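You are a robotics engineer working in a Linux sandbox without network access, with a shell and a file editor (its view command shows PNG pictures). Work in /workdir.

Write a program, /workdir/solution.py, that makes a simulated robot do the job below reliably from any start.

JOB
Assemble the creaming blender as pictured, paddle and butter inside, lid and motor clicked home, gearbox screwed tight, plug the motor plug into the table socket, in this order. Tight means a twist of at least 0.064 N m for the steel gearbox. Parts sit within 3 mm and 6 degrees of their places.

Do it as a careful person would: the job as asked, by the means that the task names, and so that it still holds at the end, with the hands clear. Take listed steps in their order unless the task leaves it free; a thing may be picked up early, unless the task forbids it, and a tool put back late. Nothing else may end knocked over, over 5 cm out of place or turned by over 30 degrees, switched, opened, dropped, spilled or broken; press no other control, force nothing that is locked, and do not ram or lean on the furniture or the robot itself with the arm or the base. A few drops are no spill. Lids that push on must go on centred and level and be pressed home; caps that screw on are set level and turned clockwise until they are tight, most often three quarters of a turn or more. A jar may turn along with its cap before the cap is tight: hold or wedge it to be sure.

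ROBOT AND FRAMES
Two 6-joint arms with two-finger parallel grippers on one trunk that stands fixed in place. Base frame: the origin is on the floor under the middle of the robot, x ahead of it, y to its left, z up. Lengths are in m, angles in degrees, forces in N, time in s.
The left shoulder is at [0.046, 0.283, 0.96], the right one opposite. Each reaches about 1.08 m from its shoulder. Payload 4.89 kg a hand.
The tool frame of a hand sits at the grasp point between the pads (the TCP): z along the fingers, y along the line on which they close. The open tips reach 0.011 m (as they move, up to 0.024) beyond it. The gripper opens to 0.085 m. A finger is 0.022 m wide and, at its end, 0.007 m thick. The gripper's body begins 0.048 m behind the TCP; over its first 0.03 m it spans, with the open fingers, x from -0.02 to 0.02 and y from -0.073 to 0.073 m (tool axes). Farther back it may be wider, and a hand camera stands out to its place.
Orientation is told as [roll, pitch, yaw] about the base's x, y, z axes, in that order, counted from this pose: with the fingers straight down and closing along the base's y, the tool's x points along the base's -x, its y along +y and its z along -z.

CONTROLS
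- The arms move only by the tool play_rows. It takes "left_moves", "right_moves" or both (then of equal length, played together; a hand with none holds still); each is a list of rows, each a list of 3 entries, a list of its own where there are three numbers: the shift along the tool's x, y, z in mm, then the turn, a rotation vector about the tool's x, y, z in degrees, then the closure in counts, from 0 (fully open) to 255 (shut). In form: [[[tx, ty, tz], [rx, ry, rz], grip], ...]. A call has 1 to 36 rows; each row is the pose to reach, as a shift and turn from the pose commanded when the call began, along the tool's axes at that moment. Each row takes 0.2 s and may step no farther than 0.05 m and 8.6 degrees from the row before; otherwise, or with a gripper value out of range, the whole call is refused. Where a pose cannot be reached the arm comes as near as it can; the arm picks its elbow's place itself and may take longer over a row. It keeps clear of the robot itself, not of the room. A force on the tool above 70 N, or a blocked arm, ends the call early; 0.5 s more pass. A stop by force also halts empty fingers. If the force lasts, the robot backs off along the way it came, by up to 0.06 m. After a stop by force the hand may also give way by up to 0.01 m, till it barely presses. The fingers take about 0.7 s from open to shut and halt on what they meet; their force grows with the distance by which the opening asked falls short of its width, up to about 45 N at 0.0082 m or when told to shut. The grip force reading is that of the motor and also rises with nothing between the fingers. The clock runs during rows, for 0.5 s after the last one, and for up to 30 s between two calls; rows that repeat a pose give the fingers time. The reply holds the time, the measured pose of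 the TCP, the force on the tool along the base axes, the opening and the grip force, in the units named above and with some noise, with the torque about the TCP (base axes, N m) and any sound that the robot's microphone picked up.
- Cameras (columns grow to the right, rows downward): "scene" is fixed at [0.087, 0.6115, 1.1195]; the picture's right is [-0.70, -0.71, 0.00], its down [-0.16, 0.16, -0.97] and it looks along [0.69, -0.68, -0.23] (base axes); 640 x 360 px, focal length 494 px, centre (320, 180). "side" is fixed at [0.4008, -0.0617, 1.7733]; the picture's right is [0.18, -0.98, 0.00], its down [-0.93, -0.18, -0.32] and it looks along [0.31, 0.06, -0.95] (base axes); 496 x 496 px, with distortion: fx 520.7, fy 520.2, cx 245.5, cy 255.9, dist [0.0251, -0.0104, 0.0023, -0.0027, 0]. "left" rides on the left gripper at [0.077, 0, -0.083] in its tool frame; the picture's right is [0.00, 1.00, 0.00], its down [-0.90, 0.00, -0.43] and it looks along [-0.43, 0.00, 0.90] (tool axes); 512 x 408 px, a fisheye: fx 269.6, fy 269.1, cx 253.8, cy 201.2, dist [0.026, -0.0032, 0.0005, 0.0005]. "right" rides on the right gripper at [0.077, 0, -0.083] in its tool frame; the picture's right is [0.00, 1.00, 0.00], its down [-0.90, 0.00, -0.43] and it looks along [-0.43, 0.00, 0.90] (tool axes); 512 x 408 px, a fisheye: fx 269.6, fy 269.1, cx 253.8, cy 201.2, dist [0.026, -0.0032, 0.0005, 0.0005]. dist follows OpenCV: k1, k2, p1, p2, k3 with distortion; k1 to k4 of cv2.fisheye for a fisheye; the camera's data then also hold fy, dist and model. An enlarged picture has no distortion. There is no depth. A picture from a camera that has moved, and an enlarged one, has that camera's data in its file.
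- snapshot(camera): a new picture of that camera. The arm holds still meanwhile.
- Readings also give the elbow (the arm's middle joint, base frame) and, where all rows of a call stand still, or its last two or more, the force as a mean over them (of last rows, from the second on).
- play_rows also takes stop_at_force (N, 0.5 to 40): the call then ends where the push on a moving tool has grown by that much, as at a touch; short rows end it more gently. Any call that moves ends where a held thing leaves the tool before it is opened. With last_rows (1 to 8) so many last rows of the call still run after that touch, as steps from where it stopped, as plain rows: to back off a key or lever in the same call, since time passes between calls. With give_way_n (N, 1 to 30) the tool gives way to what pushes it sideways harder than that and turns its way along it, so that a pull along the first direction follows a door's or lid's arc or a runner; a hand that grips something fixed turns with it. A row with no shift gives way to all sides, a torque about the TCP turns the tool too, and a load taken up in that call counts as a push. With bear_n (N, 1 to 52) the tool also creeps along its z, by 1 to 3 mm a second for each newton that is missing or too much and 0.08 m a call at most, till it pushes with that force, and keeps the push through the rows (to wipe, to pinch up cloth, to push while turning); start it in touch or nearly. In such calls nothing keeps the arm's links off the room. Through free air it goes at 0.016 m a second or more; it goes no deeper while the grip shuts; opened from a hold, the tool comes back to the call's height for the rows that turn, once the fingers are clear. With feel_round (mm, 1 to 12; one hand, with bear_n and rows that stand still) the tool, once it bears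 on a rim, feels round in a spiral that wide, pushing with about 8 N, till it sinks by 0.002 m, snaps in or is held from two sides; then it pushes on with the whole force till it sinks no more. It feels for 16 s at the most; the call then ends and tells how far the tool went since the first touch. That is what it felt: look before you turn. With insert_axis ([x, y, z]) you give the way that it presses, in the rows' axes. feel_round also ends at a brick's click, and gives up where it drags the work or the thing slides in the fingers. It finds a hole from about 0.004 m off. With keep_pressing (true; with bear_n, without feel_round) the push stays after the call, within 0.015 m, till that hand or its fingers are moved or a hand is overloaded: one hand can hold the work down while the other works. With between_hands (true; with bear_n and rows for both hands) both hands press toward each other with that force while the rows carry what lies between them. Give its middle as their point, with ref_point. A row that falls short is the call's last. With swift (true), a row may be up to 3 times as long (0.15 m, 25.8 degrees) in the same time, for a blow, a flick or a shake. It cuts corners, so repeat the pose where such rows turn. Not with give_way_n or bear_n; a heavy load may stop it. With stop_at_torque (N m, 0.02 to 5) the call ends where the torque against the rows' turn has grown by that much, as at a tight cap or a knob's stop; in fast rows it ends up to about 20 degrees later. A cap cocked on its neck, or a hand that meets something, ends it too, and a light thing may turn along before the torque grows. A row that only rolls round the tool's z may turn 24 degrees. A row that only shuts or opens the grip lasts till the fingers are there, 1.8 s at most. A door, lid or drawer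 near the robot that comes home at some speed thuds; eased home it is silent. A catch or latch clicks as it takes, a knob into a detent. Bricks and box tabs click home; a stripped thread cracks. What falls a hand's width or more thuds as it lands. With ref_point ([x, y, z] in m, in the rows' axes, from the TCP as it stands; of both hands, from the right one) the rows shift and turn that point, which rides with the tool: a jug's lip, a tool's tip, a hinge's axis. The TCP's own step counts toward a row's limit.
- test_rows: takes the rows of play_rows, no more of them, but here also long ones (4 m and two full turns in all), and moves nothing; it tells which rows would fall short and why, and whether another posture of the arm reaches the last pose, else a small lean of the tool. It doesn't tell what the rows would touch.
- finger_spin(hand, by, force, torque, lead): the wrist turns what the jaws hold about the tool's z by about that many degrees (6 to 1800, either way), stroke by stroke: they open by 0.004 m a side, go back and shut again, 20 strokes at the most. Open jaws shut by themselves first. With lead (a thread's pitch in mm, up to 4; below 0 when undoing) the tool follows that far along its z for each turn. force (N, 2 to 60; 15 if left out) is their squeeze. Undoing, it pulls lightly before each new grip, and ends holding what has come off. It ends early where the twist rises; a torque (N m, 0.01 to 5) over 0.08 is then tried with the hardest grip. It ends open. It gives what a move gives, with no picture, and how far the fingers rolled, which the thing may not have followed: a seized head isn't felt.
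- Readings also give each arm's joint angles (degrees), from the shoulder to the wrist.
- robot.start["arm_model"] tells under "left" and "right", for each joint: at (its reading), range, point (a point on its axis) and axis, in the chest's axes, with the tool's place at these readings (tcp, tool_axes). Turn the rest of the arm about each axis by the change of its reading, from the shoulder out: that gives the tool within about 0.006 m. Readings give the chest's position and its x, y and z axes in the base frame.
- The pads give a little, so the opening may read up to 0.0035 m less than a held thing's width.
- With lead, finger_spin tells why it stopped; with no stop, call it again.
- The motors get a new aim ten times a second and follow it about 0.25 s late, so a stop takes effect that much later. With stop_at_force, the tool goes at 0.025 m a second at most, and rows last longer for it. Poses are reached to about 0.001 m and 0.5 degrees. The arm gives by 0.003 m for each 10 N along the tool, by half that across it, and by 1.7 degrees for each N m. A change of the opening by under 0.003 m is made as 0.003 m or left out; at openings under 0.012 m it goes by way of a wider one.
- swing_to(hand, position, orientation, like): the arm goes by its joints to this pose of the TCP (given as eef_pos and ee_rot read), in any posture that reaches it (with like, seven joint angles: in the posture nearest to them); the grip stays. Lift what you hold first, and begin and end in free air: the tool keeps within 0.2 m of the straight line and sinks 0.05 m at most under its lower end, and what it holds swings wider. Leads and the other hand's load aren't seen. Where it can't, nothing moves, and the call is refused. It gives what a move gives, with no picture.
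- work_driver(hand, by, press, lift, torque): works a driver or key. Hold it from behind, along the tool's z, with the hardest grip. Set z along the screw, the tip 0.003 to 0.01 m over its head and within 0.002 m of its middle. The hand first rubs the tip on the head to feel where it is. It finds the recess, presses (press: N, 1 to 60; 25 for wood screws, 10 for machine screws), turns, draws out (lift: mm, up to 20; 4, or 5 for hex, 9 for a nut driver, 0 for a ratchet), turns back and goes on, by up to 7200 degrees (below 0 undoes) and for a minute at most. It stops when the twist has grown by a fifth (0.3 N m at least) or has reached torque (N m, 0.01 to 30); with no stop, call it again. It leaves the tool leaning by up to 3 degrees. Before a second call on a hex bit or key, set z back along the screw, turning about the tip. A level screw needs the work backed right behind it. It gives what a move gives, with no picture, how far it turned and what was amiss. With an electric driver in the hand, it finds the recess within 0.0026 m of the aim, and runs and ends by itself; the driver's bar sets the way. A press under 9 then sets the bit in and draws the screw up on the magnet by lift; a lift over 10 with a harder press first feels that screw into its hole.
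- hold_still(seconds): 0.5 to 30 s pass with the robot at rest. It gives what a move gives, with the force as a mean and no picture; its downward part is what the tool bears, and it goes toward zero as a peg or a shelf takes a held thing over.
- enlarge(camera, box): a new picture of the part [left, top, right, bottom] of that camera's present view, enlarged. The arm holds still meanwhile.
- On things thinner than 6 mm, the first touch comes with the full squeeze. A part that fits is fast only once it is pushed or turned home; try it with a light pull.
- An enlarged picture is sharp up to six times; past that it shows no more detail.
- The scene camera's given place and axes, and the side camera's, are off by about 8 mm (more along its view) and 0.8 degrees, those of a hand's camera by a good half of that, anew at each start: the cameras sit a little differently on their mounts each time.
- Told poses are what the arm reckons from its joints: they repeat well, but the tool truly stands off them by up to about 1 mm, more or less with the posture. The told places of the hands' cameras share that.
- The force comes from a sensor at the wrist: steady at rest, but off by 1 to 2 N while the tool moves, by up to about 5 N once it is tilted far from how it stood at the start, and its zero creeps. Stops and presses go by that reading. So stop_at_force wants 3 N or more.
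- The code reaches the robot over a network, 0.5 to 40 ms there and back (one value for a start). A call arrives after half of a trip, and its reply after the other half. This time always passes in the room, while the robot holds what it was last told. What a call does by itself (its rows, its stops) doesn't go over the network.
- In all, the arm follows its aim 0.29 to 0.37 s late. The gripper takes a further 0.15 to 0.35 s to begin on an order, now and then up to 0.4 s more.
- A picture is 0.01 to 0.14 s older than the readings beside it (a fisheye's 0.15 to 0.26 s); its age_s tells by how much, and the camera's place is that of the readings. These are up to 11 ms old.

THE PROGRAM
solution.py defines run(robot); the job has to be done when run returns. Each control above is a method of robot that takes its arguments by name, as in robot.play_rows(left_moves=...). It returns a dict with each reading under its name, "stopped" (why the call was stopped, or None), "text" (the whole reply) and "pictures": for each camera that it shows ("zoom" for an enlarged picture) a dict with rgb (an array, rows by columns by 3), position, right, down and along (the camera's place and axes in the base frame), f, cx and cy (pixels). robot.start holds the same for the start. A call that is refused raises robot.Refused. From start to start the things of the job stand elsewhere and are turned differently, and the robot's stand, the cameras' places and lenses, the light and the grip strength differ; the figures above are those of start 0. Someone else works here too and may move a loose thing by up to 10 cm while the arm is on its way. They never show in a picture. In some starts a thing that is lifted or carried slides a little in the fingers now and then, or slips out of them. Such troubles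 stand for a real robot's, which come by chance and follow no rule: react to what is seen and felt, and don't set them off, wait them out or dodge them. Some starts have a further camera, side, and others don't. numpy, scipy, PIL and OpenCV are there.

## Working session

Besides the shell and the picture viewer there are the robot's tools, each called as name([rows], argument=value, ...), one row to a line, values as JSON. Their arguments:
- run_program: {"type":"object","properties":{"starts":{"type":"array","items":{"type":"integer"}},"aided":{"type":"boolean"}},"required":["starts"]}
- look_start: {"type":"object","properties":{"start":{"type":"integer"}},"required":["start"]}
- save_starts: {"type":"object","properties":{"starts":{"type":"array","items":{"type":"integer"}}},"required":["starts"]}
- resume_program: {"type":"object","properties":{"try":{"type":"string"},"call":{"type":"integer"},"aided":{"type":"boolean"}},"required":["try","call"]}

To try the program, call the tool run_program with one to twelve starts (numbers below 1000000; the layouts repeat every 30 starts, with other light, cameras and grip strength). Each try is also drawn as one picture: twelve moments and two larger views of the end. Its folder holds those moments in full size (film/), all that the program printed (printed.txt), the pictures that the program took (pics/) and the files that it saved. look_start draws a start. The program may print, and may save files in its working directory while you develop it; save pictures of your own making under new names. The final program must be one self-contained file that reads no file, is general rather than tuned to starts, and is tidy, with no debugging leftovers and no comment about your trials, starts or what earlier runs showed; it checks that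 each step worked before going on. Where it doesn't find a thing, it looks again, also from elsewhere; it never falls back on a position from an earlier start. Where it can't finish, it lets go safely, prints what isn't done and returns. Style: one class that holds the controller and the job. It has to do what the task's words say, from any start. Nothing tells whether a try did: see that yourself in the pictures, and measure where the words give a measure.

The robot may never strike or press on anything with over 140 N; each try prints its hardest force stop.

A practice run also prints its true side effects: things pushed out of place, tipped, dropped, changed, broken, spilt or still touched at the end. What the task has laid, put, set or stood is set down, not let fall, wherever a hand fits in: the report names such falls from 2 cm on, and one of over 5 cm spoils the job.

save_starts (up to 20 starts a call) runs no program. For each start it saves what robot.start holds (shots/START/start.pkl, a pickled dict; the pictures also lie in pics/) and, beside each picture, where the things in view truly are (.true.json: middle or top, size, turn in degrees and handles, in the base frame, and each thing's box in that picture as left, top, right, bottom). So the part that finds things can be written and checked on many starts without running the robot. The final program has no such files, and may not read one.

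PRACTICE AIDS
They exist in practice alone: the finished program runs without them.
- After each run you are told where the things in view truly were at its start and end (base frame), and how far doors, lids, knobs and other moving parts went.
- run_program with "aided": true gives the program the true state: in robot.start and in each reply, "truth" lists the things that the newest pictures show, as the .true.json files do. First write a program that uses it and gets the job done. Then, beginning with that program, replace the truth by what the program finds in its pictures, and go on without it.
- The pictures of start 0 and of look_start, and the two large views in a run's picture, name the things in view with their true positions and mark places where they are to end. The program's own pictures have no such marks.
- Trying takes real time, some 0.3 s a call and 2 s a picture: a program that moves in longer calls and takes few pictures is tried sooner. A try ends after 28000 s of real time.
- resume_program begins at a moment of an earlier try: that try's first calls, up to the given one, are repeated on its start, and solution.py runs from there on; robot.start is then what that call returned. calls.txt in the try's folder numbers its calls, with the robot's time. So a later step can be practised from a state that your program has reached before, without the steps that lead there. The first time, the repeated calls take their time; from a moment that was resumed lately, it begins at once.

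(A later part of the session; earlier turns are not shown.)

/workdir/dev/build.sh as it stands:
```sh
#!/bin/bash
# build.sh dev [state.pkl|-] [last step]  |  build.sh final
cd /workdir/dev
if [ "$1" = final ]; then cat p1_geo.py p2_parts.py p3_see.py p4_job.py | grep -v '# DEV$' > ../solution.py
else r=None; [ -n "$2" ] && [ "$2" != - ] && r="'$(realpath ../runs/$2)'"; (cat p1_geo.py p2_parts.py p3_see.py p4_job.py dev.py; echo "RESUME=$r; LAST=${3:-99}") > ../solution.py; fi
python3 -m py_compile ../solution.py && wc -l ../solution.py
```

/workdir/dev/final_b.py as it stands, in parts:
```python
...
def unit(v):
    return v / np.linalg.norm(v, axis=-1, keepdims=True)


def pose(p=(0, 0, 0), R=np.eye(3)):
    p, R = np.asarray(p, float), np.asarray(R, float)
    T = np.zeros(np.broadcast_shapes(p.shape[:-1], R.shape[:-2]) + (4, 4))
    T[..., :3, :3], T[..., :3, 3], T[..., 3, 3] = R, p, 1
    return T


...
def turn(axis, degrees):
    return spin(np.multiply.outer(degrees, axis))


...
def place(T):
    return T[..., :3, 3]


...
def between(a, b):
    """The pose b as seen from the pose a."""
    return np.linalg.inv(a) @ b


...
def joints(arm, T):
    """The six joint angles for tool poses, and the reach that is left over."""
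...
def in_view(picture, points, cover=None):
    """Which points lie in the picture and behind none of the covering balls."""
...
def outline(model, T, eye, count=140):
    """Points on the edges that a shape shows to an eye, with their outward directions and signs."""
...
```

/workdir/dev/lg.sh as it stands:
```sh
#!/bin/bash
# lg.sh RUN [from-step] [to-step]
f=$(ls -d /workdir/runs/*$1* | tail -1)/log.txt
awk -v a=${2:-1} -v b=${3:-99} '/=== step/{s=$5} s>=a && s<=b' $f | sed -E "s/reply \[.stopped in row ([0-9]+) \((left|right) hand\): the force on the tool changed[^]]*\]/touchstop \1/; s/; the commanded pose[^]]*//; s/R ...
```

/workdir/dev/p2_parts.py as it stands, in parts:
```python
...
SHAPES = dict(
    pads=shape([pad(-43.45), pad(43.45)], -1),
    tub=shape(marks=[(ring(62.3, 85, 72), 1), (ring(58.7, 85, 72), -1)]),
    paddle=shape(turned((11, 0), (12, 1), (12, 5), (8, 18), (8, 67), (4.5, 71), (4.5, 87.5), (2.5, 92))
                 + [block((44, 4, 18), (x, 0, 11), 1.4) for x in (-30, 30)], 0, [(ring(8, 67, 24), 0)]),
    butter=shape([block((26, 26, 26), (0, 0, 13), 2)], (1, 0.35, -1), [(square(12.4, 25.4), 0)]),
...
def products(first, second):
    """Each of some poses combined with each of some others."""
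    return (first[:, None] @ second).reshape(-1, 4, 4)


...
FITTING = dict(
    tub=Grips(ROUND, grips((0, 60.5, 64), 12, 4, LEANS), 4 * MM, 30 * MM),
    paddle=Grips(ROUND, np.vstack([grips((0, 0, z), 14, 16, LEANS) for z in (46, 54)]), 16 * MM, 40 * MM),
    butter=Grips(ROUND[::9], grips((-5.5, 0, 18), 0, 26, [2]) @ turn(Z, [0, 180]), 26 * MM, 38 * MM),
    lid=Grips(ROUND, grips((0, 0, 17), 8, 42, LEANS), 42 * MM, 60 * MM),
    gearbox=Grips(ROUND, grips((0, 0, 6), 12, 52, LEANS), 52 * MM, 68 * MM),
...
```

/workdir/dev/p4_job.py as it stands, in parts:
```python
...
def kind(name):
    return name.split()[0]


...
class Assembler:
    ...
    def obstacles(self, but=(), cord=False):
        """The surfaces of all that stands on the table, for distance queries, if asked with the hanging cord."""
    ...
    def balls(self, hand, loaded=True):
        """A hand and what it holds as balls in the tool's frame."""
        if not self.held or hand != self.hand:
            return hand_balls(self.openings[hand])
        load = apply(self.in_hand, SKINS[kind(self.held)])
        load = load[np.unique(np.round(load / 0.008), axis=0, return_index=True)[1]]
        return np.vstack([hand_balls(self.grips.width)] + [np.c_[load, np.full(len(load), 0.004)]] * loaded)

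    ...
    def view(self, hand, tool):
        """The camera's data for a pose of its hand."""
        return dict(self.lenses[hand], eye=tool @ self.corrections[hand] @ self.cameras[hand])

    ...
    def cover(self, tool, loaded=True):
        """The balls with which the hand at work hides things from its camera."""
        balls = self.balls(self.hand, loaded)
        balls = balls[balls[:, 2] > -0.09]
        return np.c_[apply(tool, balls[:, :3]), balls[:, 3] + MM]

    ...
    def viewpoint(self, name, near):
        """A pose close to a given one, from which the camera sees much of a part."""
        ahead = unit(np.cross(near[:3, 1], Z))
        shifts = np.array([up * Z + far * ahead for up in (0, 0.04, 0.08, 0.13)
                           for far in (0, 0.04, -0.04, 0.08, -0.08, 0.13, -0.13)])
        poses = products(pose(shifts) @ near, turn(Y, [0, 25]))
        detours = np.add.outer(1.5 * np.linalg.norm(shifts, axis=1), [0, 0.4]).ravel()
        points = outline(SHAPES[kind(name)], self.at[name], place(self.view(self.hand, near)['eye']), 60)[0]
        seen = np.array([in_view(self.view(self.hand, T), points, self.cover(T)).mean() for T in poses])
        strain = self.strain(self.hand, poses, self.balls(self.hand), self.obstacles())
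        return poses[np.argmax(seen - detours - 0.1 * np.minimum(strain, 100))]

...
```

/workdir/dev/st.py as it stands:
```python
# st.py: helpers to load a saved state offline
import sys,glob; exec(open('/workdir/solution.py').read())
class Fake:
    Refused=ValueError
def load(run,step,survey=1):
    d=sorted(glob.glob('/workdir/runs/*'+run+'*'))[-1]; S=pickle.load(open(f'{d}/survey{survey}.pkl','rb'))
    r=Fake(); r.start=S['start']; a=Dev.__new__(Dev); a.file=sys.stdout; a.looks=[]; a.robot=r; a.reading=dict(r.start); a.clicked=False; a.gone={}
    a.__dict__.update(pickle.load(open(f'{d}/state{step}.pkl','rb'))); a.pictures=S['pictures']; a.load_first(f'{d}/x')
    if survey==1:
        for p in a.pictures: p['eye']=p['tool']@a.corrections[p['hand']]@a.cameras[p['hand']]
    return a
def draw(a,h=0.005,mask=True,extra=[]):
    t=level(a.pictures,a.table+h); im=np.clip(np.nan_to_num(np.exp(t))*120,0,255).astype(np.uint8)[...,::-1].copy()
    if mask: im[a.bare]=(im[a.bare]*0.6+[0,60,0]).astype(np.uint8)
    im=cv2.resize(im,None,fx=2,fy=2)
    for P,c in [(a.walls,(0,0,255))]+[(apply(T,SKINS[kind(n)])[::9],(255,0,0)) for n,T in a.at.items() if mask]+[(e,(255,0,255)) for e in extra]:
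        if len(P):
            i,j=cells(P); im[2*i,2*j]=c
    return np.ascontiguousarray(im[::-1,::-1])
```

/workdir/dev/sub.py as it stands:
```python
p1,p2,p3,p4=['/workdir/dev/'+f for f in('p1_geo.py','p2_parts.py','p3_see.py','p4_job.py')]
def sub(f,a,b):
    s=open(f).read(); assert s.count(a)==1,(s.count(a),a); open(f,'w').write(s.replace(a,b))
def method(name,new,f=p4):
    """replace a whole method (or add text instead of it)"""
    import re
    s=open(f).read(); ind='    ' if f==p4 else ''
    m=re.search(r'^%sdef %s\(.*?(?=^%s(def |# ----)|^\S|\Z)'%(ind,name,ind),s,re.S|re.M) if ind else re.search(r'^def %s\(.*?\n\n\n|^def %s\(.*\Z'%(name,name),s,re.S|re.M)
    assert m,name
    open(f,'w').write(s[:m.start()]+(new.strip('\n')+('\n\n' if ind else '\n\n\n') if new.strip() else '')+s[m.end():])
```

run_program(starts=[2004,2005,3000,3001,3002,3003,3004,3005,3006,3007], aided=true)

```text
start 2004: the program ran to its end; ended at 519 s after 246 calls; force stops 0; side effects: none; picture: runs/054_start2004/film.png
truly, at the start (base frame, m): round creaming tub middle [0.801, 0.055, 0.782], turned 54.0 degrees; creaming paddle middle [0.963, 0.211, 0.786], turned 65.0 degrees; butter cube middle [0.897, 0.312, 0.757], turned -108.0 degrees; butter cube middle [0.876, 0.262, 0.757], turned -117.0 degrees; creaming tub lid middle [1.004, 0.083, 0.757], turned 139.0 degrees; steel gearbox middle [0.687, -0.019, 0.763], turned -114.0 degrees; blender motor middle [0.883, -0.115, 0.766], turned 96.0 degrees; motor plug middle [0.579, 0.014, 0.749], turned -134.0 degrees; table socket middle [0.637, -0.135, 0.784], turned -135.0 degrees; motor cord middle [0.691, -0.123, 0.752]; motor holder middle [0.764, -0.099, 0.75], turned -135.0 degrees
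truly, at the end (base frame, m): round creaming tub middle [0.8, 0.054, 0.782], turned 51.0 degrees; creaming paddle middle [0.801, 0.054, 0.792], turned 47.0 degrees; butter cube middle [0.781, 0.072, 0.759], turned 46.0 degrees; butter cube middle [0.822, 0.034, 0.759], turned 137.0 degrees; creaming tub lid middle [0.8, 0.054, 0.832], turned 136.0 degrees; steel gearbox middle [0.8, 0.054, 0.852], turned 73.0 degrees; blender motor middle [0.8, 0.054, 0.954], turned 136.0 degrees; motor plug middle [0.624, -0.122, 0.784], turned -135.0 degrees; table socket middle [0.637, -0.135, 0.784], turned -135.0 degrees
truly, parts that move: pink cake box right inner wall turns from 90 (shut) to 0 (open) degrees: 0 at the start, 0 to 0 on the way, 0 at the end; pink cake box right wall top turns from 90 (shut) to 0 (open) degrees: -0 at the start, -0 to -0 on the way, -0 at the end; pink cake box right outer wall turns from 90 (shut) to 0 (open) degrees: -0 at the start, -0 to -0 on the way, -0 at the end; pink cake box right back ear turns from 90 (shut) to 0 (open) degrees: 0 at the start, 0 to 0 on the way, 0 at the end; pink cake box right lid wing turns from 90 (shut) to 0 (open) degrees: 0 at the start, 0 to 0 on the way, 0 at the end; pink cake box right front ear turns from 90 (shut) to 0 (open) degrees: -0 at the start, -0 to -0 on the way, -0 at the end
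Could not click the motor in: the gearbox is not where it was.
The blender is assembled and plugged in.

start 2005: the program ran to its end; ended at 378 s after 189 calls; force stops 0; side effects: none; picture: runs/054_start2005/film.png
truly, at the start (base frame, m): round creaming tub middle [0.953, 0.117, 0.782], turned -74.0 degrees; creaming paddle middle [0.75, 0.259, 0.786], turned -56.0 degrees; butter cube middle [0.635, 0.319, 0.757], turned -83.0 degrees; butter cube middle [0.637, 0.265, 0.757], turned -92.0 degrees; creaming tub lid middle [0.934, 0.315, 0.757], turned -117.0 degrees; steel gearbox middle [0.802, 0.09, 0.763], turned -3.0 degrees; blender motor middle [0.703, 0.11, 0.766], turned 24.0 degrees; motor plug middle [0.666, -0.048, 0.749], turned -98.0 degrees; table socket middle [0.846, -0.145, 0.784], turned -90.0 degrees; motor cord middle [0.773, -0.042, 0.746]; butter plate middle [0.636, 0.292, 0.744], turned -88.0 degrees
truly, at the end (base frame, m): round creaming tub middle [0.889, 0.153, 0.782], turned -83.0 degrees; creaming paddle middle [0.889, 0.153, 0.792], turned -60.0 degrees; butter cube middle [0.866, 0.141, 0.759], turned 120.0 degrees; butter cube middle [0.912, 0.166, 0.759], turned -150.0 degrees; creaming tub lid middle [0.889, 0.153, 0.832], turned -130.0 degrees; steel gearbox middle [0.889, 0.153, 0.852], turned 174.0 degrees; blender motor middle [0.889, 0.153, 0.954], turned -170.0 degrees; motor plug middle [0.827, -0.145, 0.784], turned -90.0 degrees; table socket middle [0.846, -0.145, 0.784], turned -90.0 degrees; butter plate middle [0.636, 0.292, 0.744], turned -88.0 degrees; brownie middle [0.73, 0.48, 0.752], turned -96.0 degrees
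truly, parts that move: pink cake box right inner wall turns from 90 (shut) to 0 (open) degrees: 0 at the start, 0 to 0 on the way, 0 at the end; pink cake box right wall top turns from 90 (shut) to 0 (open) degrees: -0 at the start, -0 to -0 on the way, -0 at the end; pink cake box right outer wall turns from 90 (shut) to 0 (open) degrees: -0 at the start, -0 to -0 on the way, -0 at the end; pink cake box right front ear turns from 90 (shut) to 0 (open) degrees: -0 at the start, -0 to -0 on the way, -0 at the end; pink cake box right back ear turns from 90 (shut) to 0 (open) degrees: 0 at the start, 0 to 0 on the way, 0 at the end; pink cake box right lid wing turns from 90 (shut) to 0 (open) degrees: 0 at the start, 0 to 0 on the way, 0 at the end
The blender is assembled and plugged in.

start 3000: the program ran to its end; ended at 361 s after 182 calls; force stops 0; side effects: none; picture: runs/054_start3000/film.png
truly, at the start (base frame, m): round creaming tub middle [0.766, 0.04, 0.782], turned -86.0 degrees; creaming paddle middle [0.78, 0.215, 0.786], turned -49.0 degrees; butter cube middle [0.664, 0.228, 0.757], turned -84.0 degrees; butter cube middle [0.665, 0.174, 0.757], turned -93.0 degrees; creaming tub lid middle [0.936, 0.209, 0.757], turned -83.0 degrees; steel gearbox middle [0.907, 0.041, 0.763], turned 100.0 degrees; blender motor middle [0.627, -0.147, 0.765], turned -62.0 degrees; motor plug middle [0.711, -0.225, 0.749], turned -82.0 degrees; table socket middle [0.846, -0.245, 0.784], turned -90.0 degrees; motor cord middle [0.742, -0.247, 0.751]; butter plate middle [0.664, 0.201, 0.744], turned -89.0 degrees
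truly, at the end (base frame, m): round creaming tub middle [0.763, 0.043, 0.782], turned -93.0 degrees; creaming paddle middle [0.763, 0.044, 0.792], turned -67.0 degrees; butter cube middle [0.737, 0.033, 0.759], turned -157.0 degrees; butter cube middle [0.788, 0.054, 0.759], turned -67.0 degrees; creaming tub lid middle [0.763, 0.043, 0.832], turned -102.0 degrees; steel gearbox middle [0.763, 0.043, 0.852], turned 26.0 degrees; blender motor middle [0.763, 0.043, 0.954], turned -151.0 degrees; motor plug middle [0.827, -0.245, 0.784], turned -90.0 degrees; table socket middle [0.846, -0.245, 0.784], turned -90.0 degrees; pink cake box right front ear middle [0.661, 0.551, 0.741], turned to -0.0 degrees (shut 90.0, open 0.0); brownie middle [0.73, 0.38, 0.752], turned -96.0 degrees; pink cake box right inner wall middle [0.733, 0.474, 0.741], turned to 0.0 degrees (shut 90.0, open 0.0); pink cake box right wall top middle [0.733, 0.505, 0.741], turned to -0.0 degrees (shut 90.0, open 0.0); pink cake box right outer wall middle [0.733, 0.537, 0.741], turned to -0.0 degrees (shut 90.0, open 0.0); butter plate middle [0.664, 0.201, 0.744], turned -89.0 degrees
truly, parts that move: pink cake box right inner wall turns from 90 (shut) to 0 (open) degrees: 0 at the start, 0 to 0 on the way, 0 at the end; pink cake box right wall top turns from 90 (shut) to 0 (open) degrees: -0 at the start, -0 to -0 on the way, -0 at the end; pink cake box right outer wall turns from 90 (shut) to 0 (open) degrees: -0 at the start, -0 to -0 on the way, -0 at the end; pink cake box right front ear turns from 90 (shut) to 0 (open) degrees: -0 at the start, -0 to -0 on the way, -0 at the end; pink cake box right back ear turns from 90 (shut) to 0 (open) degrees: 0 at the start, 0 to 0 on the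 way, 0 at the end; pink cake box right lid wing turns from 90 (shut) to 0 (open) degrees: 0 at the start, 0 to 0 on the way, 0 at the end
The blender is assembled and plugged in.

start 3001: the program ran to its end; ended at 338 s after 174 calls; force stops 0; side effects: none; picture: runs/054_start3001/film.png
truly, at the start (base frame, m): round creaming tub middle [0.856, 0.022, 0.782], turned -78.0 degrees; creaming paddle middle [0.699, -0.113, 0.786], turned -169.0 degrees; butter cube middle [0.685, 0.258, 0.757], turned -75.0 degrees; butter cube middle [0.695, 0.205, 0.757], turned -84.0 degrees; creaming tub lid middle [0.911, 0.327, 0.757], turned 91.0 degrees; steel gearbox middle [0.812, 0.209, 0.763], turned -24.0 degrees; blender motor middle [0.684, 0.046, 0.766], turned 25.0 degrees; motor plug middle [0.697, -0.18, 0.749], turned -90.0 degrees; table socket middle [0.846, -0.245, 0.784], turned -90.0 degrees; butter plate middle [0.69, 0.232, 0.744], turned -80.0 degrees; brownie middle [0.73, 0.38, 0.752], turned -96.0 degrees; pink cake box right inner wall middle [0.733, 0.474, 0.741], turned to 0.0 degrees (shut 90.0, open 0.0); pink cake box right wall top middle [0.733, 0.505, 0.741], turned to -0.0 degrees (shut 90.0, open 0.0); pink cake box right front ear middle [0.661, 0.551, 0.741], turned to -0.0 degrees (shut 90.0, open 0.0)
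truly, at the end (base frame, m): round creaming tub middle [0.855, 0.022, 0.782], turned -80.0 degrees; creaming paddle middle [0.855, 0.022, 0.792], turned 159.0 degrees; butter cube middle [0.844, -0.004, 0.759], turned -111.0 degrees; butter cube middle [0.865, 0.047, 0.759], turned -22.0 degrees; creaming tub lid middle [0.855, 0.022, 0.832], turned 67.0 degrees; steel gearbox middle [0.855, 0.022, 0.852], turned 143.0 degrees; blender motor middle [0.855, 0.022, 0.954], turned 147.0 degrees; motor plug middle [0.827, -0.245, 0.784], turned -90.0 degrees; table socket middle [0.846, -0.245, 0.784], turned -90.0 degrees; pink cake box right front ear middle [0.661, 0.551, 0.741], turned to -0.0 degrees (shut 90.0, open 0.0); brownie middle [0.73, 0.38, 0.752], turned -96.0 degrees; pink cake box right inner wall middle [0.733, 0.474, 0.741], turned to 0.0 degrees (shut 90.0, open 0.0); pink cake box right wall top middle [0.733, 0.505, 0.741], turned to -0.0 degrees (shut 90.0, open 0.0); pink cake box right outer wall middle [0.733, 0.537, 0.741], turned to -0.0 degrees (shut 90.0, open 0.0); butter plate middle [0.69, 0.232, 0.744], turned -80.0 degrees
truly, parts that move: pink cake box right inner wall turns from 90 (shut) to 0 (open) degrees: 0 at the start, 0 to 0 on the way, 0 at the end; pink cake box right wall top turns from 90 (shut) to 0 (open) degrees: -0 at the start, -0 to -0 on the way, -0 at the end; pink cake box right front ear turns from 90 (shut) to 0 (open) degrees: -0 at the start, -0 to -0 on the way, -0 at the end; pink cake box right outer wall turns from 90 (shut) to 0 (open) degrees: -0 at the start, -0 to -0 on the way, -0 at the end; pink cake box right back ear turns from 90 (shut) to 0 (open) degrees: 0 at the start, 0 to 0 on the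 way, 0 at the end; pink cake box right lid wing turns from 90 (shut) to 0 (open) degrees: 0 at the start, 0 to 0 on the way, 0 at the end
The blender is assembled and plugged in.

start 3002: the program ran to its end; ended at 350 s after 173 calls; force stops 0; side effects: none; picture: runs/054_start3002/film.png
truly, at the start (base frame, m): round creaming tub middle [0.743, 0.064, 0.782], turned 134.0 degrees; creaming paddle middle [1.045, 0.181, 0.786], turned 171.0 degrees; butter cube middle [0.86, 0.298, 0.757], turned -121.0 degrees; butter cube middle [0.828, 0.254, 0.757], turned -130.0 degrees; creaming tub lid middle [0.934, 0.011, 0.757], turned -17.0 degrees; steel gearbox middle [0.661, 0.143, 0.763], turned 137.0 degrees; blender motor middle [0.733, 0.25, 0.766], turned 12.0 degrees; motor plug middle [0.578, 0.016, 0.749], turned -135.0 degrees; table socket middle [0.637, -0.135, 0.784], turned -135.0 degrees; motor holder middle [0.764, -0.099, 0.75], turned -135.0 degrees; butter plate middle [0.844, 0.276, 0.744], turned -126.0 degrees; motor cord middle [0.597, 0.117, 0.737]; brownie middle [0.997, 0.389, 0.752], turned -141.0 degrees
truly, at the end (base frame, m): round creaming tub middle [0.74, 0.066, 0.782], turned 127.0 degrees; creaming paddle middle [0.74, 0.065, 0.792], turned 153.0 degrees; butter cube middle [0.727, 0.041, 0.759], turned -117.0 degrees; butter cube middle [0.752, 0.09, 0.759], turned 63.0 degrees; creaming tub lid middle [0.74, 0.066, 0.832], turned -23.0 degrees; steel gearbox middle [0.74, 0.066, 0.852], turned -47.0 degrees; blender motor middle [0.74, 0.066, 0.954], turned -173.0 degrees; motor plug middle [0.624, -0.121, 0.784], turned -135.0 degrees; table socket middle [0.637, -0.135, 0.784], turned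 -135.0 degrees
truly, parts that move: pink cake box right inner wall turns from 90 (shut) to 0 (open) degrees: 0 at the start, 0 to 0 on the way, 0 at the end; pink cake box right wall top turns from 90 (shut) to 0 (open) degrees: -0 at the start, -0 to -0 on the way, -0 at the end; pink cake box right lid wing turns from 90 (shut) to 0 (open) degrees: 0 at the start, 0 to 0 on the way, 0 at the end; pink cake box right back ear turns from 90 (shut) to 0 (open) degrees: 0 at the start, 0 to 0 on the way, 0 at the end; pink cake box right outer wall turns from 90 (shut) to 0 (open) degrees: -0 at the start, -0 to -0 on the way, -0 at the end; pink cake box right front ear turns from 90 (shut) to 0 (open) degrees: -0 at the start, -0 to -0 on the way, -0 at the end
The blender is assembled and plugged in.

start 3003: the program ran to its end; ended at 390 s after 187 calls; force stops 0; side effects: none; picture: runs/054_start3003/film.png
truly, at the start (base frame, m): round creaming tub middle [0.757, -0.006, 0.782], turned 103.0 degrees; creaming paddle middle [0.824, 0.143, 0.786], turned 107.0 degrees; butter cube middle [0.671, 0.264, 0.757], turned -80.0 degrees; butter cube middle [0.676, 0.21, 0.757], turned -89.0 degrees; creaming tub lid middle [0.955, 0.232, 0.757], turned -68.0 degrees; steel gearbox middle [0.625, -0.043, 0.763], turned 136.0 degrees; blender motor middle [0.979, 0.005, 0.765], turned 120.0 degrees; motor plug middle [0.697, -0.18, 0.749], turned -90.0 degrees; table socket middle [0.846, -0.245, 0.784], turned -90.0 degrees; butter plate middle [0.673, 0.237, 0.744], turned -85.0 degrees
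truly, at the end (base frame, m): round creaming tub middle [0.757, -0.005, 0.782], turned 93.0 degrees; creaming paddle middle [0.757, -0.006, 0.792], turned 90.0 degrees; butter cube middle [0.731, -0.004, 0.759], turned 89.0 degrees; butter cube middle [0.784, -0.006, 0.759], turned 180.0 degrees; creaming tub lid middle [0.757, -0.005, 0.832], turned -97.0 degrees; steel gearbox middle [0.757, -0.005, 0.852], turned -54.0 degrees; blender motor middle [0.757, -0.005, 0.954], turned 151.0 degrees; motor plug middle [0.827, -0.245, 0.784], turned -90.0 degrees; table socket middle [0.846, -0.245, 0.784], turned -90.0 degrees; pink cake box right front ear middle [0.661, 0.551, 0.741], turned to -0.0 degrees (shut 90.0, open 0.0); brownie middle [0.73, 0.38, 0.752], turned -96.0 degrees; pink cake box right inner wall middle [0.733, 0.474, 0.741], turned to 0.0 degrees (shut 90.0, open 0.0); butter plate middle [0.673, 0.237, 0.744], turned -85.0 degrees; pink cake box right wall top middle [0.733, 0.505, 0.741], turned to -0.0 degrees (shut 90.0, open 0.0); pink cake box right outer wall middle [0.733, 0.537, 0.741], turned to -0.0 degrees (shut 90.0, open 0.0)
truly, parts that move: pink cake box right inner wall turns from 90 (shut) to 0 (open) degrees: 0 at the start, 0 to 0 on the way, 0 at the end; pink cake box right wall top turns from 90 (shut) to 0 (open) degrees: -0 at the start, -0 to -0 on the way, -0 at the end; pink cake box right outer wall turns from 90 (shut) to 0 (open) degrees: -0 at the start, -0 to -0 on the way, -0 at the end; pink cake box right front ear turns from 90 (shut) to 0 (open) degrees: -0 at the start, -0 to -0 on the way, -0 at the end; pink cake box right back ear turns from 90 (shut) to 0 (open) degrees: 0 at the start, 0 to 0 on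 the way, 0 at the end; pink cake box right lid wing turns from 90 (shut) to 0 (open) degrees: 0 at the start, 0 to 0 on the way, 0 at the end
The blender is assembled and plugged in.

start 3004: the program ran to its end; ended at 364 s after 184 calls; force stops 0; side effects: none; picture: runs/054_start3004/film.png
truly, at the start (base frame, m): round creaming tub middle [0.791, 0.095, 0.782], turned 179.0 degrees; creaming paddle middle [0.654, -0.031, 0.786], turned 158.0 degrees; butter cube middle [0.7, 0.3, 0.757], turned -85.0 degrees; butter cube middle [0.7, 0.246, 0.757], turned -94.0 degrees; creaming tub lid middle [0.96, 0.231, 0.757], turned -178.0 degrees; steel gearbox middle [0.966, 0.059, 0.763], turned 164.0 degrees; blender motor middle [0.856, -0.055, 0.838], turned -86.0 degrees; motor plug middle [0.647, -0.12, 0.749], turned -86.0 degrees; table socket middle [0.846, -0.195, 0.784], turned -90.0 degrees; butter plate middle [0.7, 0.273, 0.744], turned -90.0 degrees; brownie middle [0.73, 0.43, 0.752], turned -96.0 degrees; motor cord middle [0.81, -0.172, 0.785]; pink cake box right inner wall middle [0.733, 0.524, 0.741], turned to 0.0 degrees (shut 90.0, open 0.0); pink cake box right wall top middle [0.733, 0.555, 0.741], turned to -0.0 degrees (shut 90.0, open 0.0); pink cake box right outer wall middle [0.733, 0.587, 0.741], turned to -0.0 degrees (shut 90.0, open 0.0); pink cake box right front ear middle [0.661, 0.601, 0.741], turned to -0.0 degrees (shut 90.0, open 0.0)
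truly, at the end (base frame, m): round creaming tub middle [0.79, 0.093, 0.782], turned 177.0 degrees; creaming paddle middle [0.791, 0.093, 0.792], turned 168.0 degrees; butter cube middle [0.785, 0.066, 0.759], turned -103.0 degrees; butter cube middle [0.797, 0.121, 0.759], turned -13.0 degrees; creaming tub lid middle [0.79, 0.093, 0.832], turned 171.0 degrees; steel gearbox middle [0.79, 0.093, 0.852], turned 67.0 degrees; blender motor middle [0.79, 0.093, 0.954], turned -76.0 degrees; motor plug middle [0.827, -0.195, 0.784], turned -90.0 degrees; table socket middle [0.846, -0.195, 0.784], turned -90.0 degrees; brownie middle [0.73, 0.43, 0.752], turned -96.0 degrees; pink cake box right front ear middle [0.661, 0.601, 0.741], turned to -0.0 degrees (shut 90.0, open 0.0); butter plate middle [0.7, 0.273, 0.744], turned -90.0 degrees; pink cake box right inner wall middle [0.733, 0.524, 0.741], turned to 0.0 degrees (shut 90.0, open 0.0); pink cake box right wall top middle [0.733, 0.555, 0.741], turned to -0.0 degrees (shut 90.0, open 0.0)
truly, parts that move: pink cake box right inner wall turns from 90 (shut) to 0 (open) degrees: 0 at the start, 0 to 0 on the way, 0 at the end; pink cake box right wall top turns from 90 (shut) to 0 (open) degrees: -0 at the start, -0 to -0 on the way, -0 at the end; pink cake box right outer wall turns from 90 (shut) to 0 (open) degrees: -0 at the start, -0 to -0 on the way, -0 at the end; pink cake box right front ear turns from 90 (shut) to 0 (open) degrees: -0 at the start, -0 to -0 on the way, -0 at the end; pink cake box right back ear turns from 90 (shut) to 0 (open) degrees: 0 at the start, 0 to 0 on the way, 0 at the end; pink cake box right lid wing turns from 90 (shut) to 0 (open) degrees: 0 at the start, 0 to 0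 on the way, 0 at the end
The blender is assembled and plugged in.

start 3005: the program ran to its end; ended at 419 s after 211 calls; force stops 0; side effects: none; picture: runs/054_start3005/film.png
truly, at the start (base frame, m): round creaming tub middle [0.925, 0.031, 0.782], turned 84.0 degrees; creaming paddle middle [0.643, -0.031, 0.786], turned 83.0 degrees; butter cube middle [0.72, 0.236, 0.757], turned -80.0 degrees; butter cube middle [0.725, 0.182, 0.757], turned -89.0 degrees; creaming tub lid middle [0.856, 0.231, 0.757], turned -85.0 degrees; steel gearbox middle [0.745, -0.105, 0.763], turned 42.0 degrees; blender motor middle [0.73, 0.07, 0.766], turned 148.0 degrees; motor plug middle [0.662, -0.172, 0.749], turned -96.0 degrees; table socket middle [0.846, -0.245, 0.784], turned -90.0 degrees; motor cord middle [0.755, -0.168, 0.749]
truly, at the end (base frame, m): round creaming tub middle [0.829, -0.007, 0.782], turned 22.0 degrees; creaming paddle middle [0.829, -0.007, 0.792], turned 117.0 degrees; butter cube middle [0.804, -0.021, 0.759], turned -154.0 degrees; butter cube middle [0.853, 0.005, 0.759], turned -64.0 degrees; creaming tub lid middle [0.829, -0.007, 0.832], turned -51.0 degrees; steel gearbox middle [0.829, -0.007, 0.852], turned -134.0 degrees; blender motor middle [0.829, -0.007, 0.954], turned 174.0 degrees; motor plug middle [0.827, -0.245, 0.784], turned -90.0 degrees; table socket middle [0.846, -0.245, 0.784], turned -90.0 degrees; pink cake box right front ear middle [0.661, 0.551, 0.741], turned to -0.0 degrees (shut 90.0, open 0.0); brownie middle [0.73, 0.38, 0.752], turned -96.0 degrees; pink cake box right inner wall middle [0.733, 0.474, 0.741], turned to 0.0 degrees (shut 90.0, open 0.0); pink cake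 box right wall top middle [0.733, 0.505, 0.741], turned to -0.0 degrees (shut 90.0, open 0.0); pink cake box right outer wall middle [0.733, 0.537, 0.741], turned to -0.0 degrees (shut 90.0, open 0.0)
truly, parts that move: pink cake box right inner wall turns from 90 (shut) to 0 (open) degrees: 0 at the start, 0 to 0 on the way, 0 at the end; pink cake box right wall top turns from 90 (shut) to 0 (open) degrees: -0 at the start, -0 to -0 on the way, -0 at the end; pink cake box right outer wall turns from 90 (shut) to 0 (open) degrees: -0 at the start, -0 to -0 on the way, -0 at the end; pink cake box right back ear turns from 90 (shut) to 0 (open) degrees: 0 at the start, 0 to 0 on the way, 0 at the end; pink cake box right front ear turns from 90 (shut) to 0 (open) degrees: -0 at the start, -0 to -0 on the way, -0 at the end; pink cake box right lid wing turns from 90 (shut) to 0 (open) degrees: 0 at the start, 0 to 0 on the way, 0 at the end
The blender is assembled and plugged in.

start 3006: the program ran to its end; ended at 356 s after 181 calls; force stops 0; side effects: none; picture: runs/054_start3006/film.png
truly, at the start (base frame, m): round creaming tub middle [0.827, 0.026, 0.782], turned -90.0 degrees; creaming paddle middle [0.632, 0.189, 0.786], turned -59.0 degrees; butter cube middle [0.809, 0.283, 0.757], turned -120.0 degrees; butter cube middle [0.778, 0.239, 0.757], turned -129.0 degrees; creaming tub lid middle [0.962, 0.203, 0.757], turned -93.0 degrees; steel gearbox middle [0.998, 0.006, 0.763], turned 100.0 degrees; blender motor middle [0.642, -0.105, 0.766], turned 108.0 degrees; motor plug middle [0.688, -0.226, 0.749], turned -90.0 degrees; table socket middle [0.846, -0.245, 0.784], turned -90.0 degrees; motor cord middle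 [0.751, -0.194, 0.747]; brownie middle [0.73, 0.38, 0.752], turned -96.0 degrees; butter plate middle [0.794, 0.261, 0.744], turned -125.0 degrees
truly, at the end (base frame, m): round creaming tub middle [0.825, 0.024, 0.782], turned -92.0 degrees; creaming paddle middle [0.825, 0.024, 0.792], turned -71.0 degrees; butter cube middle [0.799, 0.014, 0.759], turned 109.0 degrees; butter cube middle [0.852, 0.033, 0.759], turned -161.0 degrees; creaming tub lid middle [0.825, 0.024, 0.832], turned -105.0 degrees; steel gearbox middle [0.825, 0.024, 0.852], turned -62.0 degrees; blender motor middle [0.825, 0.024, 0.954], turned 160.0 degrees; motor plug middle [0.827, -0.245, 0.784], turned -90.0 degrees; table socket middle [0.846, -0.245, 0.784], turned -90.0 degrees; pink cake box right front ear middle [0.661, 0.551, 0.741], turned to -0.0 degrees (shut 90.0, open 0.0); brownie middle [0.73, 0.38, 0.752], turned -96.0 degrees; pink cake box right inner wall middle [0.733, 0.474, 0.741], turned to 0.0 degrees (shut 90.0, open 0.0); pink cake box right wall top middle [0.733, 0.505, 0.741], turned to -0.0 degrees (shut 90.0, open 0.0); pink cake box right outer wall middle [0.733, 0.537, 0.741], turned to -0.0 degrees (shut 90.0, open 0.0)
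truly, parts that move: pink cake box right inner wall turns from 90 (shut) to 0 (open) degrees: 0 at the start, 0 to 0 on the way, 0 at the end; pink cake box right wall top turns from 90 (shut) to 0 (open) degrees: -0 at the start, -0 to -0 on the way, -0 at the end; pink cake box right outer wall turns from 90 (shut) to 0 (open) degrees: -0 at the start, -0 to -0 on the way, -0 at the end; pink cake box right front ear turns from 90 (shut) to 0 (open) degrees: -0 at the start, -0 to -0 on the way, -0 at the end; pink cake box right back ear turns from 90 (shut) to 0 (open) degrees: 0 at the start, 0 to 0 on the way, 0 at the end; pink cake box right lid wing turns from 90 (shut) to 0 (open) degrees: 0 at the start, 0 to 0 on the way, 0 at the end
The blender is assembled and plugged in.

start 3007: the program ran to its end; ended at 417 s after 201 calls; force stops 0; side effects: none; picture: runs/054_start3007/film.png
truly, at the start (base frame, m): round creaming tub middle [0.81, 0.02, 0.782], turned -90.0 degrees; creaming paddle middle [0.815, 0.241, 0.786], turned 100.0 degrees; butter cube middle [0.713, 0.237, 0.757], turned -64.0 degrees; butter cube middle [0.733, 0.186, 0.757], turned -73.0 degrees; creaming tub lid middle [0.926, 0.223, 0.757], turned -86.0 degrees; steel gearbox middle [0.936, 0.065, 0.763], turned 146.0 degrees; blender motor middle [0.683, 0.018, 0.765], turned 40.0 degrees; motor plug middle [0.697, -0.18, 0.749], turned -90.0 degrees; table socket middle [0.846, -0.245, 0.784], turned -90.0 degrees; brownie middle [0.73, 0.38, 0.752], turned -96.0 degrees; motor cord middle [0.798, -0.229, 0.75]; butter plate middle [0.723, 0.211, 0.744], turned -69.0 degrees; pink cake box right inner wall middle [0.733, 0.474, 0.741],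 turned to 0.0 degrees (shut 90.0, open 0.0); pink cake box right wall top middle [0.733, 0.505, 0.741], turned to -0.0 degrees (shut 90.0, open 0.0); pink cake box right front ear middle [0.661, 0.551, 0.741], turned to -0.0 degrees (shut 90.0, open 0.0); pink cake box right outer wall middle [0.733, 0.537, 0.741], turned to -0.0 degrees (shut 90.0, open 0.0)
truly, at the end (base frame, m): round creaming tub middle [0.811, 0.018, 0.782], turned -91.0 degrees; creaming paddle middle [0.811, 0.018, 0.792], turned 79.0 degrees; butter cube middle [0.837, 0.012, 0.759], turned -11.0 degrees; butter cube middle [0.785, 0.024, 0.759], turned 79.0 degrees; creaming tub lid middle [0.811, 0.018, 0.832], turned -104.0 degrees; steel gearbox middle [0.811, 0.018, 0.852], turned 6.0 degrees; blender motor middle [0.811, 0.018, 0.954], turned 123.0 degrees; motor plug middle [0.827, -0.245, 0.784], turned -90.0 degrees; table socket middle [0.846, -0.245, 0.784], turned -90.0 degrees; pink cake box right front ear middle [0.661, 0.551, 0.741], turned to -0.0 degrees (shut 90.0, open 0.0); brownie middle [0.73, 0.38, 0.752], turned -96.0 degrees; pink cake box right inner wall middle [0.733, 0.474, 0.741], turned to 0.0 degrees (shut 90.0, open 0.0); pink cake box right wall top middle [0.733, 0.505, 0.741], turned to -0.0 degrees (shut 90.0, open 0.0); pink cake box right outer wall middle [0.733, 0.537, 0.741], turned to -0.0 degrees (shut 90.0, open 0.0)
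truly, parts that move: pink cake box right inner wall turns from 90 (shut) to 0 (open) degrees: 0 at the start, 0 to 0 on the way, 0 at the end; pink cake box right wall top turns from 90 (shut) to 0 (open) degrees: -0 at the start, -0 to -0 on the way, -0 at the end; pink cake box right front ear turns from 90 (shut) to 0 (open) degrees: -0 at the start, -0 to -0 on the way, -0 at the end; pink cake box right outer wall turns from 90 (shut) to 0 (open) degrees: -0 at the start, -0 to -0 on the way, -0 at the end; pink cake box right back ear turns from 90 (shut) to 0 (open) degrees: 0 at the start, 0 to 0 on the way, 0 at the end; pink cake box right lid wing turns from 90 (shut) to 0 (open) degrees: 0 at the start, 0 to 0 on the way, 0 at the end
Could not click the motor in: the motor slipped out of the fingers.
The blender is assembled and plugged in.
```

```bash
cd /workdir; for d in runs/054_*; do echo "$d: $(grep -h 'touch' $d/log.txt | grep -v reply | awk '{printf "%s=%s ", $4,$NF}') $(grep -c 'tight route\|leant' $d/log.txt)"; grep -h '!!!\|DROP' $d/log.txt; done
```

```text
runs/054_start2004: paddle=-1.2 butter=3.4 butter=2.7 lid=1.6 gearbox=3.8 motor=1.3 plug=13.4  0
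#158 330s !!! RuntimeError('the gearbox is not where it was')
runs/054_start2005: paddle=-0.8 butter=2.9 butter=2.1 lid=0.9 gearbox=4.5 motor=1.2 plug=13.6  0
runs/054_start3000: paddle=-0.5 butter=5.1 butter=1.8 lid=1.3 gearbox=3.9 motor=0.9 plug=13.0  0
runs/054_start3001: paddle=-0.9 butter=2.1 butter=1.9 lid=1.1 gearbox=4.6 motor=1.2 plug=13.1  0
runs/054_start3002: paddle=-0.8 butter=3.0 butter=2.0 lid=0.7 gearbox=4.4 motor=1.6 plug=12.9  0
runs/054_start3003: paddle=-0.6 butter=2.7 butter=1.7 lid=1.5 gearbox=4.0 motor=1.1 plug=15.2 plug=15.5  0
runs/054_start3004: paddle=-0.5 butter=2.5 butter=2.5 lid=1.2 gearbox=3.8 motor=1.3 plug=13.4  1
runs/054_start3005: paddle=-0.1 butter=2.8 butter=1.8 lid=4.4 lid=0.8 gearbox=4.3 motor=0.9 plug=16.2 plug=12.3  0
runs/054_start3006: paddle=-0.4 butter=2.7 butter=3.0 lid=0.9 gearbox=3.2 motor=0.4 plug=14.3  0
runs/054_start3007: paddle=-0.5 butter=2.1 butter=3.2 lid=1.8 gearbox=4.2 motor=0.4 plug=12.9  0
#139 291s    DROP motor [0.716 0.007 0.945]
#139 291s !!! RuntimeError('the motor slipped out of the fingers')
```

```bash
cd /workdir; dev/lg.sh 054_start2004 131 200 | cut -c1-190; grep -B4 -A3 'tight route\|leant' runs/054_start3004/log.txt | cut -c1-200; grep -A22 "step 9" runs/054_start3003/log.txt | cut -c1-170
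```

```text
#137 275s roll [0.11, -0.04, 0.12] 0.01
#138 277s roll [0.08, 0.01, 0.22] 0.01
#140 280s === step 8 click the motor in
#140 280s grip motor 0.46 ('left', array([ 23.,  63.,  72., 195.,  93.,   2.]), 60)
#140 280s tight route [0.0167 0.0167 0.0247] 0 0.023
#142 286s measure motor q 0.63 moved [0.9 0.6 1.4] [ 0.4 -0.2 -0. ] ERR [0.6 0.7 0.4] tilt 0.4/0
#145 293s grasp motor 0.0521 34.8
#146 294s lifted [2.6, 0.2, -0.6] [0.11, 0.69, -0.12] [ 0.   -0.01  1.  ]
#148 304s === step 9 plug the motor in
#148 304s grip plug 2.62 ('right', array([ 11.,  39., 108., 167.,  94.,  10.]), 20)
#151 312s measure plug q 0.12 moved [ 1.  -2.1  0.5] [-0.3  0.3  4.6] ERR [-8.8 -3.7 -1.2] tilt 0.5/90
#154 313s detect plug 4 [0.67 0.47 0.21 0.19] 2 0
#154 313s grip plug 2.39 ('right', array([  2.,  39., 105., 156.,  74., -51.]), 20)
#156 320s measure plug q 0.74 moved [-1.  -0.4 -0.1] [-0.7 -0.2  0.1] ERR [-0.5 -0.1 -0.9] tilt 0.7/90
#159 326s grasp plug 0.0359 35.8
#160 328s lifted [1.2, 0.1, -1.1] [-0.02, 0.15, 0.05] [-0.01  0.02  1.  ]
#162 332s held plug q 0.64 moved [-1.1  0.   0.9] [-0.3 -0.2 -0.2] ERR [-0.1  0.6 -1.4] tilt 0.3/90
#164 336s measure socket q 0.68 moved [0.2 0.1 0.1] [-0. -0. -0.] ERR [ 0.5  0.7 -1.2] tilt 0.0/90
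#166 339s held plug q 0.63 moved [ 0.2  0.2 -0.3] [-0.4 -0.5 -0.1] ERR [ 0.3  1.4 -1.2] tilt 0.6/90
#168 342s    reply ["stopped in row 9 (right hand): the force on the tool changed by as much as was asked; the commanded pose now lies on the row's line, as far along as 
#168 342s touch plug 15.2
#171 347s held plug q 0.71 moved [-0.5  0.2 -0. ] [0.1 0.3 0.1] ERR [ 0.1  0.4 -0.3] tilt 0.4/90
#173 351s measure socket q 0.62 moved [-0.2  0.4 -0.2] [-0. -0. -0.] ERR [ 0.3  1.1 -1.4] tilt 0.0/90
#175 356s held plug q 0.65 moved [ 0.4  0.1 -0.4] [-0.1 -0.4  0. ] ERR [ 0.2  1.8 -0.7] tilt 0.6/90
#177 360s    reply ["stopped in row 9 (right hand): the force on the tool changed by as much as was asked; the commanded pose now lies on the row's line, as far along as 
#177 360s touch plug 15.5
#178 372s    reply ['the right tool went since the first touch: [0.007, 0.0007, 0.0003]', 'stopped in row 10 (right hand): it sank and bears again, or is held from two si
#179 375s press 26 False
#180 377s    reply ['heard: snap'] [-32.2, -4.9, 4.9]
#180 377s press 34 True
#184 383s measure plug q 0.63 moved [-0.6  0.1 -0.4] [-0.4  2.7 -0.5] ERR [ 0.1  1.1 -1.3] tilt 2.8/90
```

```bash
cd /workdir; sed -n '/step 8/,/step 9/p' runs/054_start2004/log.txt | cut -c1-170 | grep -v "reply"; cat dev/lg.sh
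```

```text
#131 260s === step 8 click the motor in
#131 260s grip motor inf None
#131 260s grip motor inf None
#131 260s push motor 11.35 right [ 0.8398 -0.1714  0.7958] [ 0.4152  0.1112 -0.9029] [0.054  0.0935 0.    ]
#134 281s measure motor q 0.76 moved [ 0.2 -1.1  1.9] [-0.1  0.4  0.1] ERR [ 0.5 -2.2  0.8] tilt 92.4/92
#142 298s measure motor q 0.07 moved [ 0.9 -0.6  0.1] [-0.1  0.3 -3.2] ERR [17.6 10.9  1.9] tilt 92.7/92
#145 300s detect motor 3 [0.75 0.25 0.16] 1 92
#145 300s grip motor 2.5 ('right', array([ 10.,  72.,  33., 111.,  71.,  24.]), 20)
#147 312s measure motor q 0.82 moved [0.8 1.  0. ] [0.  0.6 0.3] ERR [ 1.4 -1.5  1.7] tilt 92.6/92
#150 318s grasp motor 0.0512 36.6
#151 320s lifted [-0.4, -0.4, -5.8] [0.07, -0.06, -0.03] [ 0.98 -0.21 -0.04]
#153 326s held motor q 0.63 moved [1.5 0.  1.9] [ 0.  -0.6 -0.1] ERR [ 0.3 -0.6  1.4] tilt 0.6/0
#155 328s measure gearbox q 0.00 moved [0. 0. 0.] [0. 0. 0.] ERR [0.8 1.2 0. ] tilt 0.0/0
#158 330s detect gearbox 20 [0.33 0.33 0.32 0.31] 4 0
#158 330s !!! RuntimeError('the gearbox is not where it was')
#161 342s held motor q 0.56 moved [-0.3 -0.3 -0.7] [0.  0.4 0.2] ERR [ 0.9 -0.5  0.6] tilt 92.7/92
#185 378s survey 12
#185 378s detect gearbox 1 [0.55] 0 0
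#185 378s detect holder 4 [0.44 0.2  0.18 0.16] 0 0
#185 378s detect motor 4 [0.6  0.27 0.19 0.16] 1 92
#185 378s detect plug 4 [0.59 0.46 0.15 0.13] 2 0
#185 378s grip motor 0.44 ('left', array([  18.,   40.,  114.,  181.,  109., -147.]), 32)
#187 403s measure motor q 0.79 moved [-0.5 -1.4 -0. ] [ 0.  -0.1  0.2] ERR [-2.  -1.  -1.1] tilt 92.1/92
#190 409s grasp motor 0.0521 35.9
#191 411s lifted [-1.2, -0.4, -6.3] [0.08, -0.25, 0.0] [-0.94 -0.34 -0.04]
#193 418s held motor q 0.77 moved [1.  0.3 1. ] [ 0.1  0.9 -0.1] ERR [ 1.2 -0.4  0.8] tilt 0.9/1
#195 420s measure gearbox q 0.72 moved [1.1 0.4 0.2] [0. 0. 0.] ERR [ 0.8 -0.1 -0.1] tilt 0.0/0
#197 422s held motor q 0.75 moved [ 0.2  0.2 -0.1] [ 0.  -0.1 -0.1] ERR [ 0.6 -0.1  0.7] tilt 0.4/1
#199 428s touch motor 1.3
#200 430s press 26 True
#204 437s measure motor q 0.59 moved [ 0.5 -0.3  0.3] [ 0. -0.  0.] ERR [ 1.3 -0.3  0.3] tilt 0.0/0
#204 437s === step 9 plug the motor in
#!/bin/bash
# lg.sh RUN [from-step] [to-step]
f=$(ls -d /workdir/runs/*$1* | tail -1)/log.txt
awk -v a=${2:-1} -v b=${3:-99} '/=== step/{s=$5} s>=a && s<=b' $f | sed -E "s/reply \[.stopped in row ([0-9]+) \((left|right) hand\): the force on the tool changed[^]]*\]/touchstop \1/; s/; the commanded pose[^]]*//; s/RuntimeError//; s/ +/ /g; s/\[ /[/g; s/-0\. /0 /g; s/array//; s/ [0-9]+s / /" | uniq | cut -c1-170
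```

```bash
cd /workdir; cat > /tmp/t.py <<'E'
exec(open('/workdir/dev/st.py').read())
a=load('054_start2004',8)
L=pickle.load(open('/workdir/runs/054_start2004/looks.pkl','rb')); l=[x for x in L if x['call']==153][0]
a.hand='right'; a.held='motor'; a.grips=FITTING['motor']; a.in_hand=between(l['pic']['tool'],l['T']); print(a.in_hand)
near=l['pic']['tool']; print(near, joints(a.arms['right'],near))
name='gearbox'
ahead = unit(np.cross(near[:3, 1], Z))
shifts = np.array([up * Z + far * ahead for up in (0, 0.04, 0.08, 0.13) for far in (0, 0.04, -0.04, 0.08, -0.08, 0.13, -0.13)])
for pitch in (0,15,25,35):
  poses = pose(shifts) @ near@turn(Y,pitch)
  points = outline(SHAPES[kind(name)], a.at[name], place(a.view(a.hand, near)['eye']), 60)[0]
  seen = np.array([in_view(a.view(a.hand, T), points, a.cover(T)).mean() for T in poses])
  strain = a.strain(a.hand, poses, a.balls(a.hand), a.obstacles())
  print(pitch); print(np.c_[seen.reshape(4,7),strain.reshape(4,7)].round(1))
E
python3 /tmp/t.py
```

```text
[[ 0.0102 -0.0015 -0.9999  0.0934]
 [ 0.0002 -1.      0.0015 -0.0001]
 [-0.9999 -0.0002 -0.0102  0.0096]
 [ 0.      0.      0.      1.    ]]
[[ 0.      0.1719  0.9851  0.7938]
 [ 0.      0.9851 -0.1719  0.0559]
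 [-1.      0.      0.      1.0149]
 [ 0.      0.      0.      1.    ]] (array([ 35.4786,  64.6415,  60.738 , 215.3795, 135.3786,   0.    ]), np.float64(0.11190581922382259))
0
[[0.  0.  0.  0.  0.  0.  0.  0.4 0.4 0.5 0.5 0.5 0.6 0.5]
 [0.  0.  0.  0.  0.  0.  0.  0.4 0.4 0.4 0.3 0.5 0.4 0.5]
 [0.  0.  0.  0.  0.  0.  0.  0.4 0.4 0.4 0.3 0.5 0.4 0.5]
 [0.  0.  0.  0.  0.  0.  0.  0.4 0.4 0.4 0.3 0.5 0.4 0.5]]
15
[[0.  0.  0.  0.  0.  0.  0.  0.4 0.4 0.4 0.3 0.4 0.3 0.5]
 [0.  0.  0.  0.  0.  0.  0.  0.4 0.3 0.4 0.3 0.4 0.3 0.5]
 [0.  0.  0.  0.  0.  0.  0.  0.4 0.3 0.4 0.3 0.4 0.3 0.5]
 [0.  0.  0.  0.  0.  0.  0.  0.4 0.3 0.4 0.3 0.4 0.3 0.5]]
25
[[0.  0.  0.  0.  0.  0.  0.  0.4 0.4 0.4 0.3 0.4 0.3 0.5]
 [0.  0.  0.  0.  0.  0.  0.  0.3 0.3 0.4 0.3 0.4 0.3 0.5]
 [0.  0.  0.  0.  0.  0.  0.  0.3 0.3 0.4 0.3 0.4 0.3 0.5]
 [0.  0.  0.  0.  0.  0.  0.  0.3 0.3 0.4 0.3 0.4 0.3 0.5]]
35
[[0.  0.  0.  0.  0.  0.  0.  0.3 0.3 0.3 0.3 0.3 0.2 0.4]
 [0.  0.  0.  0.  0.  0.  0.  0.3 0.3 0.3 0.2 0.3 0.3 0.4]
 [0.  0.  0.  0.  0.  0.  0.  0.3 0.3 0.3 0.3 0.3 0.3 0.4]
 [0.  0.  0.  0.  0.  0.  0.  0.3 0.3 0.3 0.3 0.3 0.3 0.4]]
```

```bash
cd /workdir; sed -i 's/for pitch in (0,15,25,35):/for pitch in (25,35):/; s/near@turn(Y,pitch)/near@pose(0.06*Y)@turn(Y,pitch)/' /tmp/t.py; python3 /tmp/t.py | tail -10
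```

```text
25
[[0.3 0.  0.8 0.  0.5 0.  0.2 0.4 0.4 0.4 0.3 0.4 0.4 0.5]
 [0.  0.  0.2 0.  0.7 0.  0.4 0.4 0.4 0.4 0.4 0.4 0.5 0.5]
 [0.  0.  0.  0.  0.1 0.  0.5 0.4 0.4 0.4 0.4 0.4 0.5 0.5]
 [0.  0.  0.  0.  0.  0.  0.  0.4 0.4 0.4 0.4 0.4 inf 0.5]]
35
[[0.7 0.1 0.6 0.  0.3 0.  0.  0.3 0.3 0.4 0.3 0.4 0.4 0.4]
 [0.2 0.  0.7 0.  0.5 0.  0.1 0.3 0.3 0.4 0.3 0.4 0.5 0.4]
 [0.  0.  0.3 0.  0.5 0.  0.2 0.3 0.3 0.4 0.4 0.4 inf 0.4]
 [0.  0.  0.  0.  0.2 0.  0.4 0.3 0.4 0.4 0.4 0.4 inf 0.4]]
```

```bash
cd /workdir; python3 - <<'E'
exec(open('/workdir/dev/sub.py').read())
sub(p4,"""        poses = products(pose(shifts) @ near, turn(Y, [0, 25]))
        detours = np.add.outer(1.5 * np.linalg.norm(shifts, axis=1), [0, 0.4]).ravel()
""","""        peeks = pose(np.outer([0, 0.06, -0.06], Y)) @ turn(Y, [0, 30, 30])
        poses = products(pose(shifts) @ near, peeks)
        detours = np.add.outer(1.5 * np.linalg.norm(shifts, axis=1), [0, 0.4, 0.4]).ravel()
""")
E
dev/build.sh dev 054_start2004/state8.pkl; python3 -c "
import pickle; print(pickle.load(open('/workdir/runs/054_start2004/state8.pkl','rb'))['calls'])"
```

```text
1723 ../solution.py
131
```

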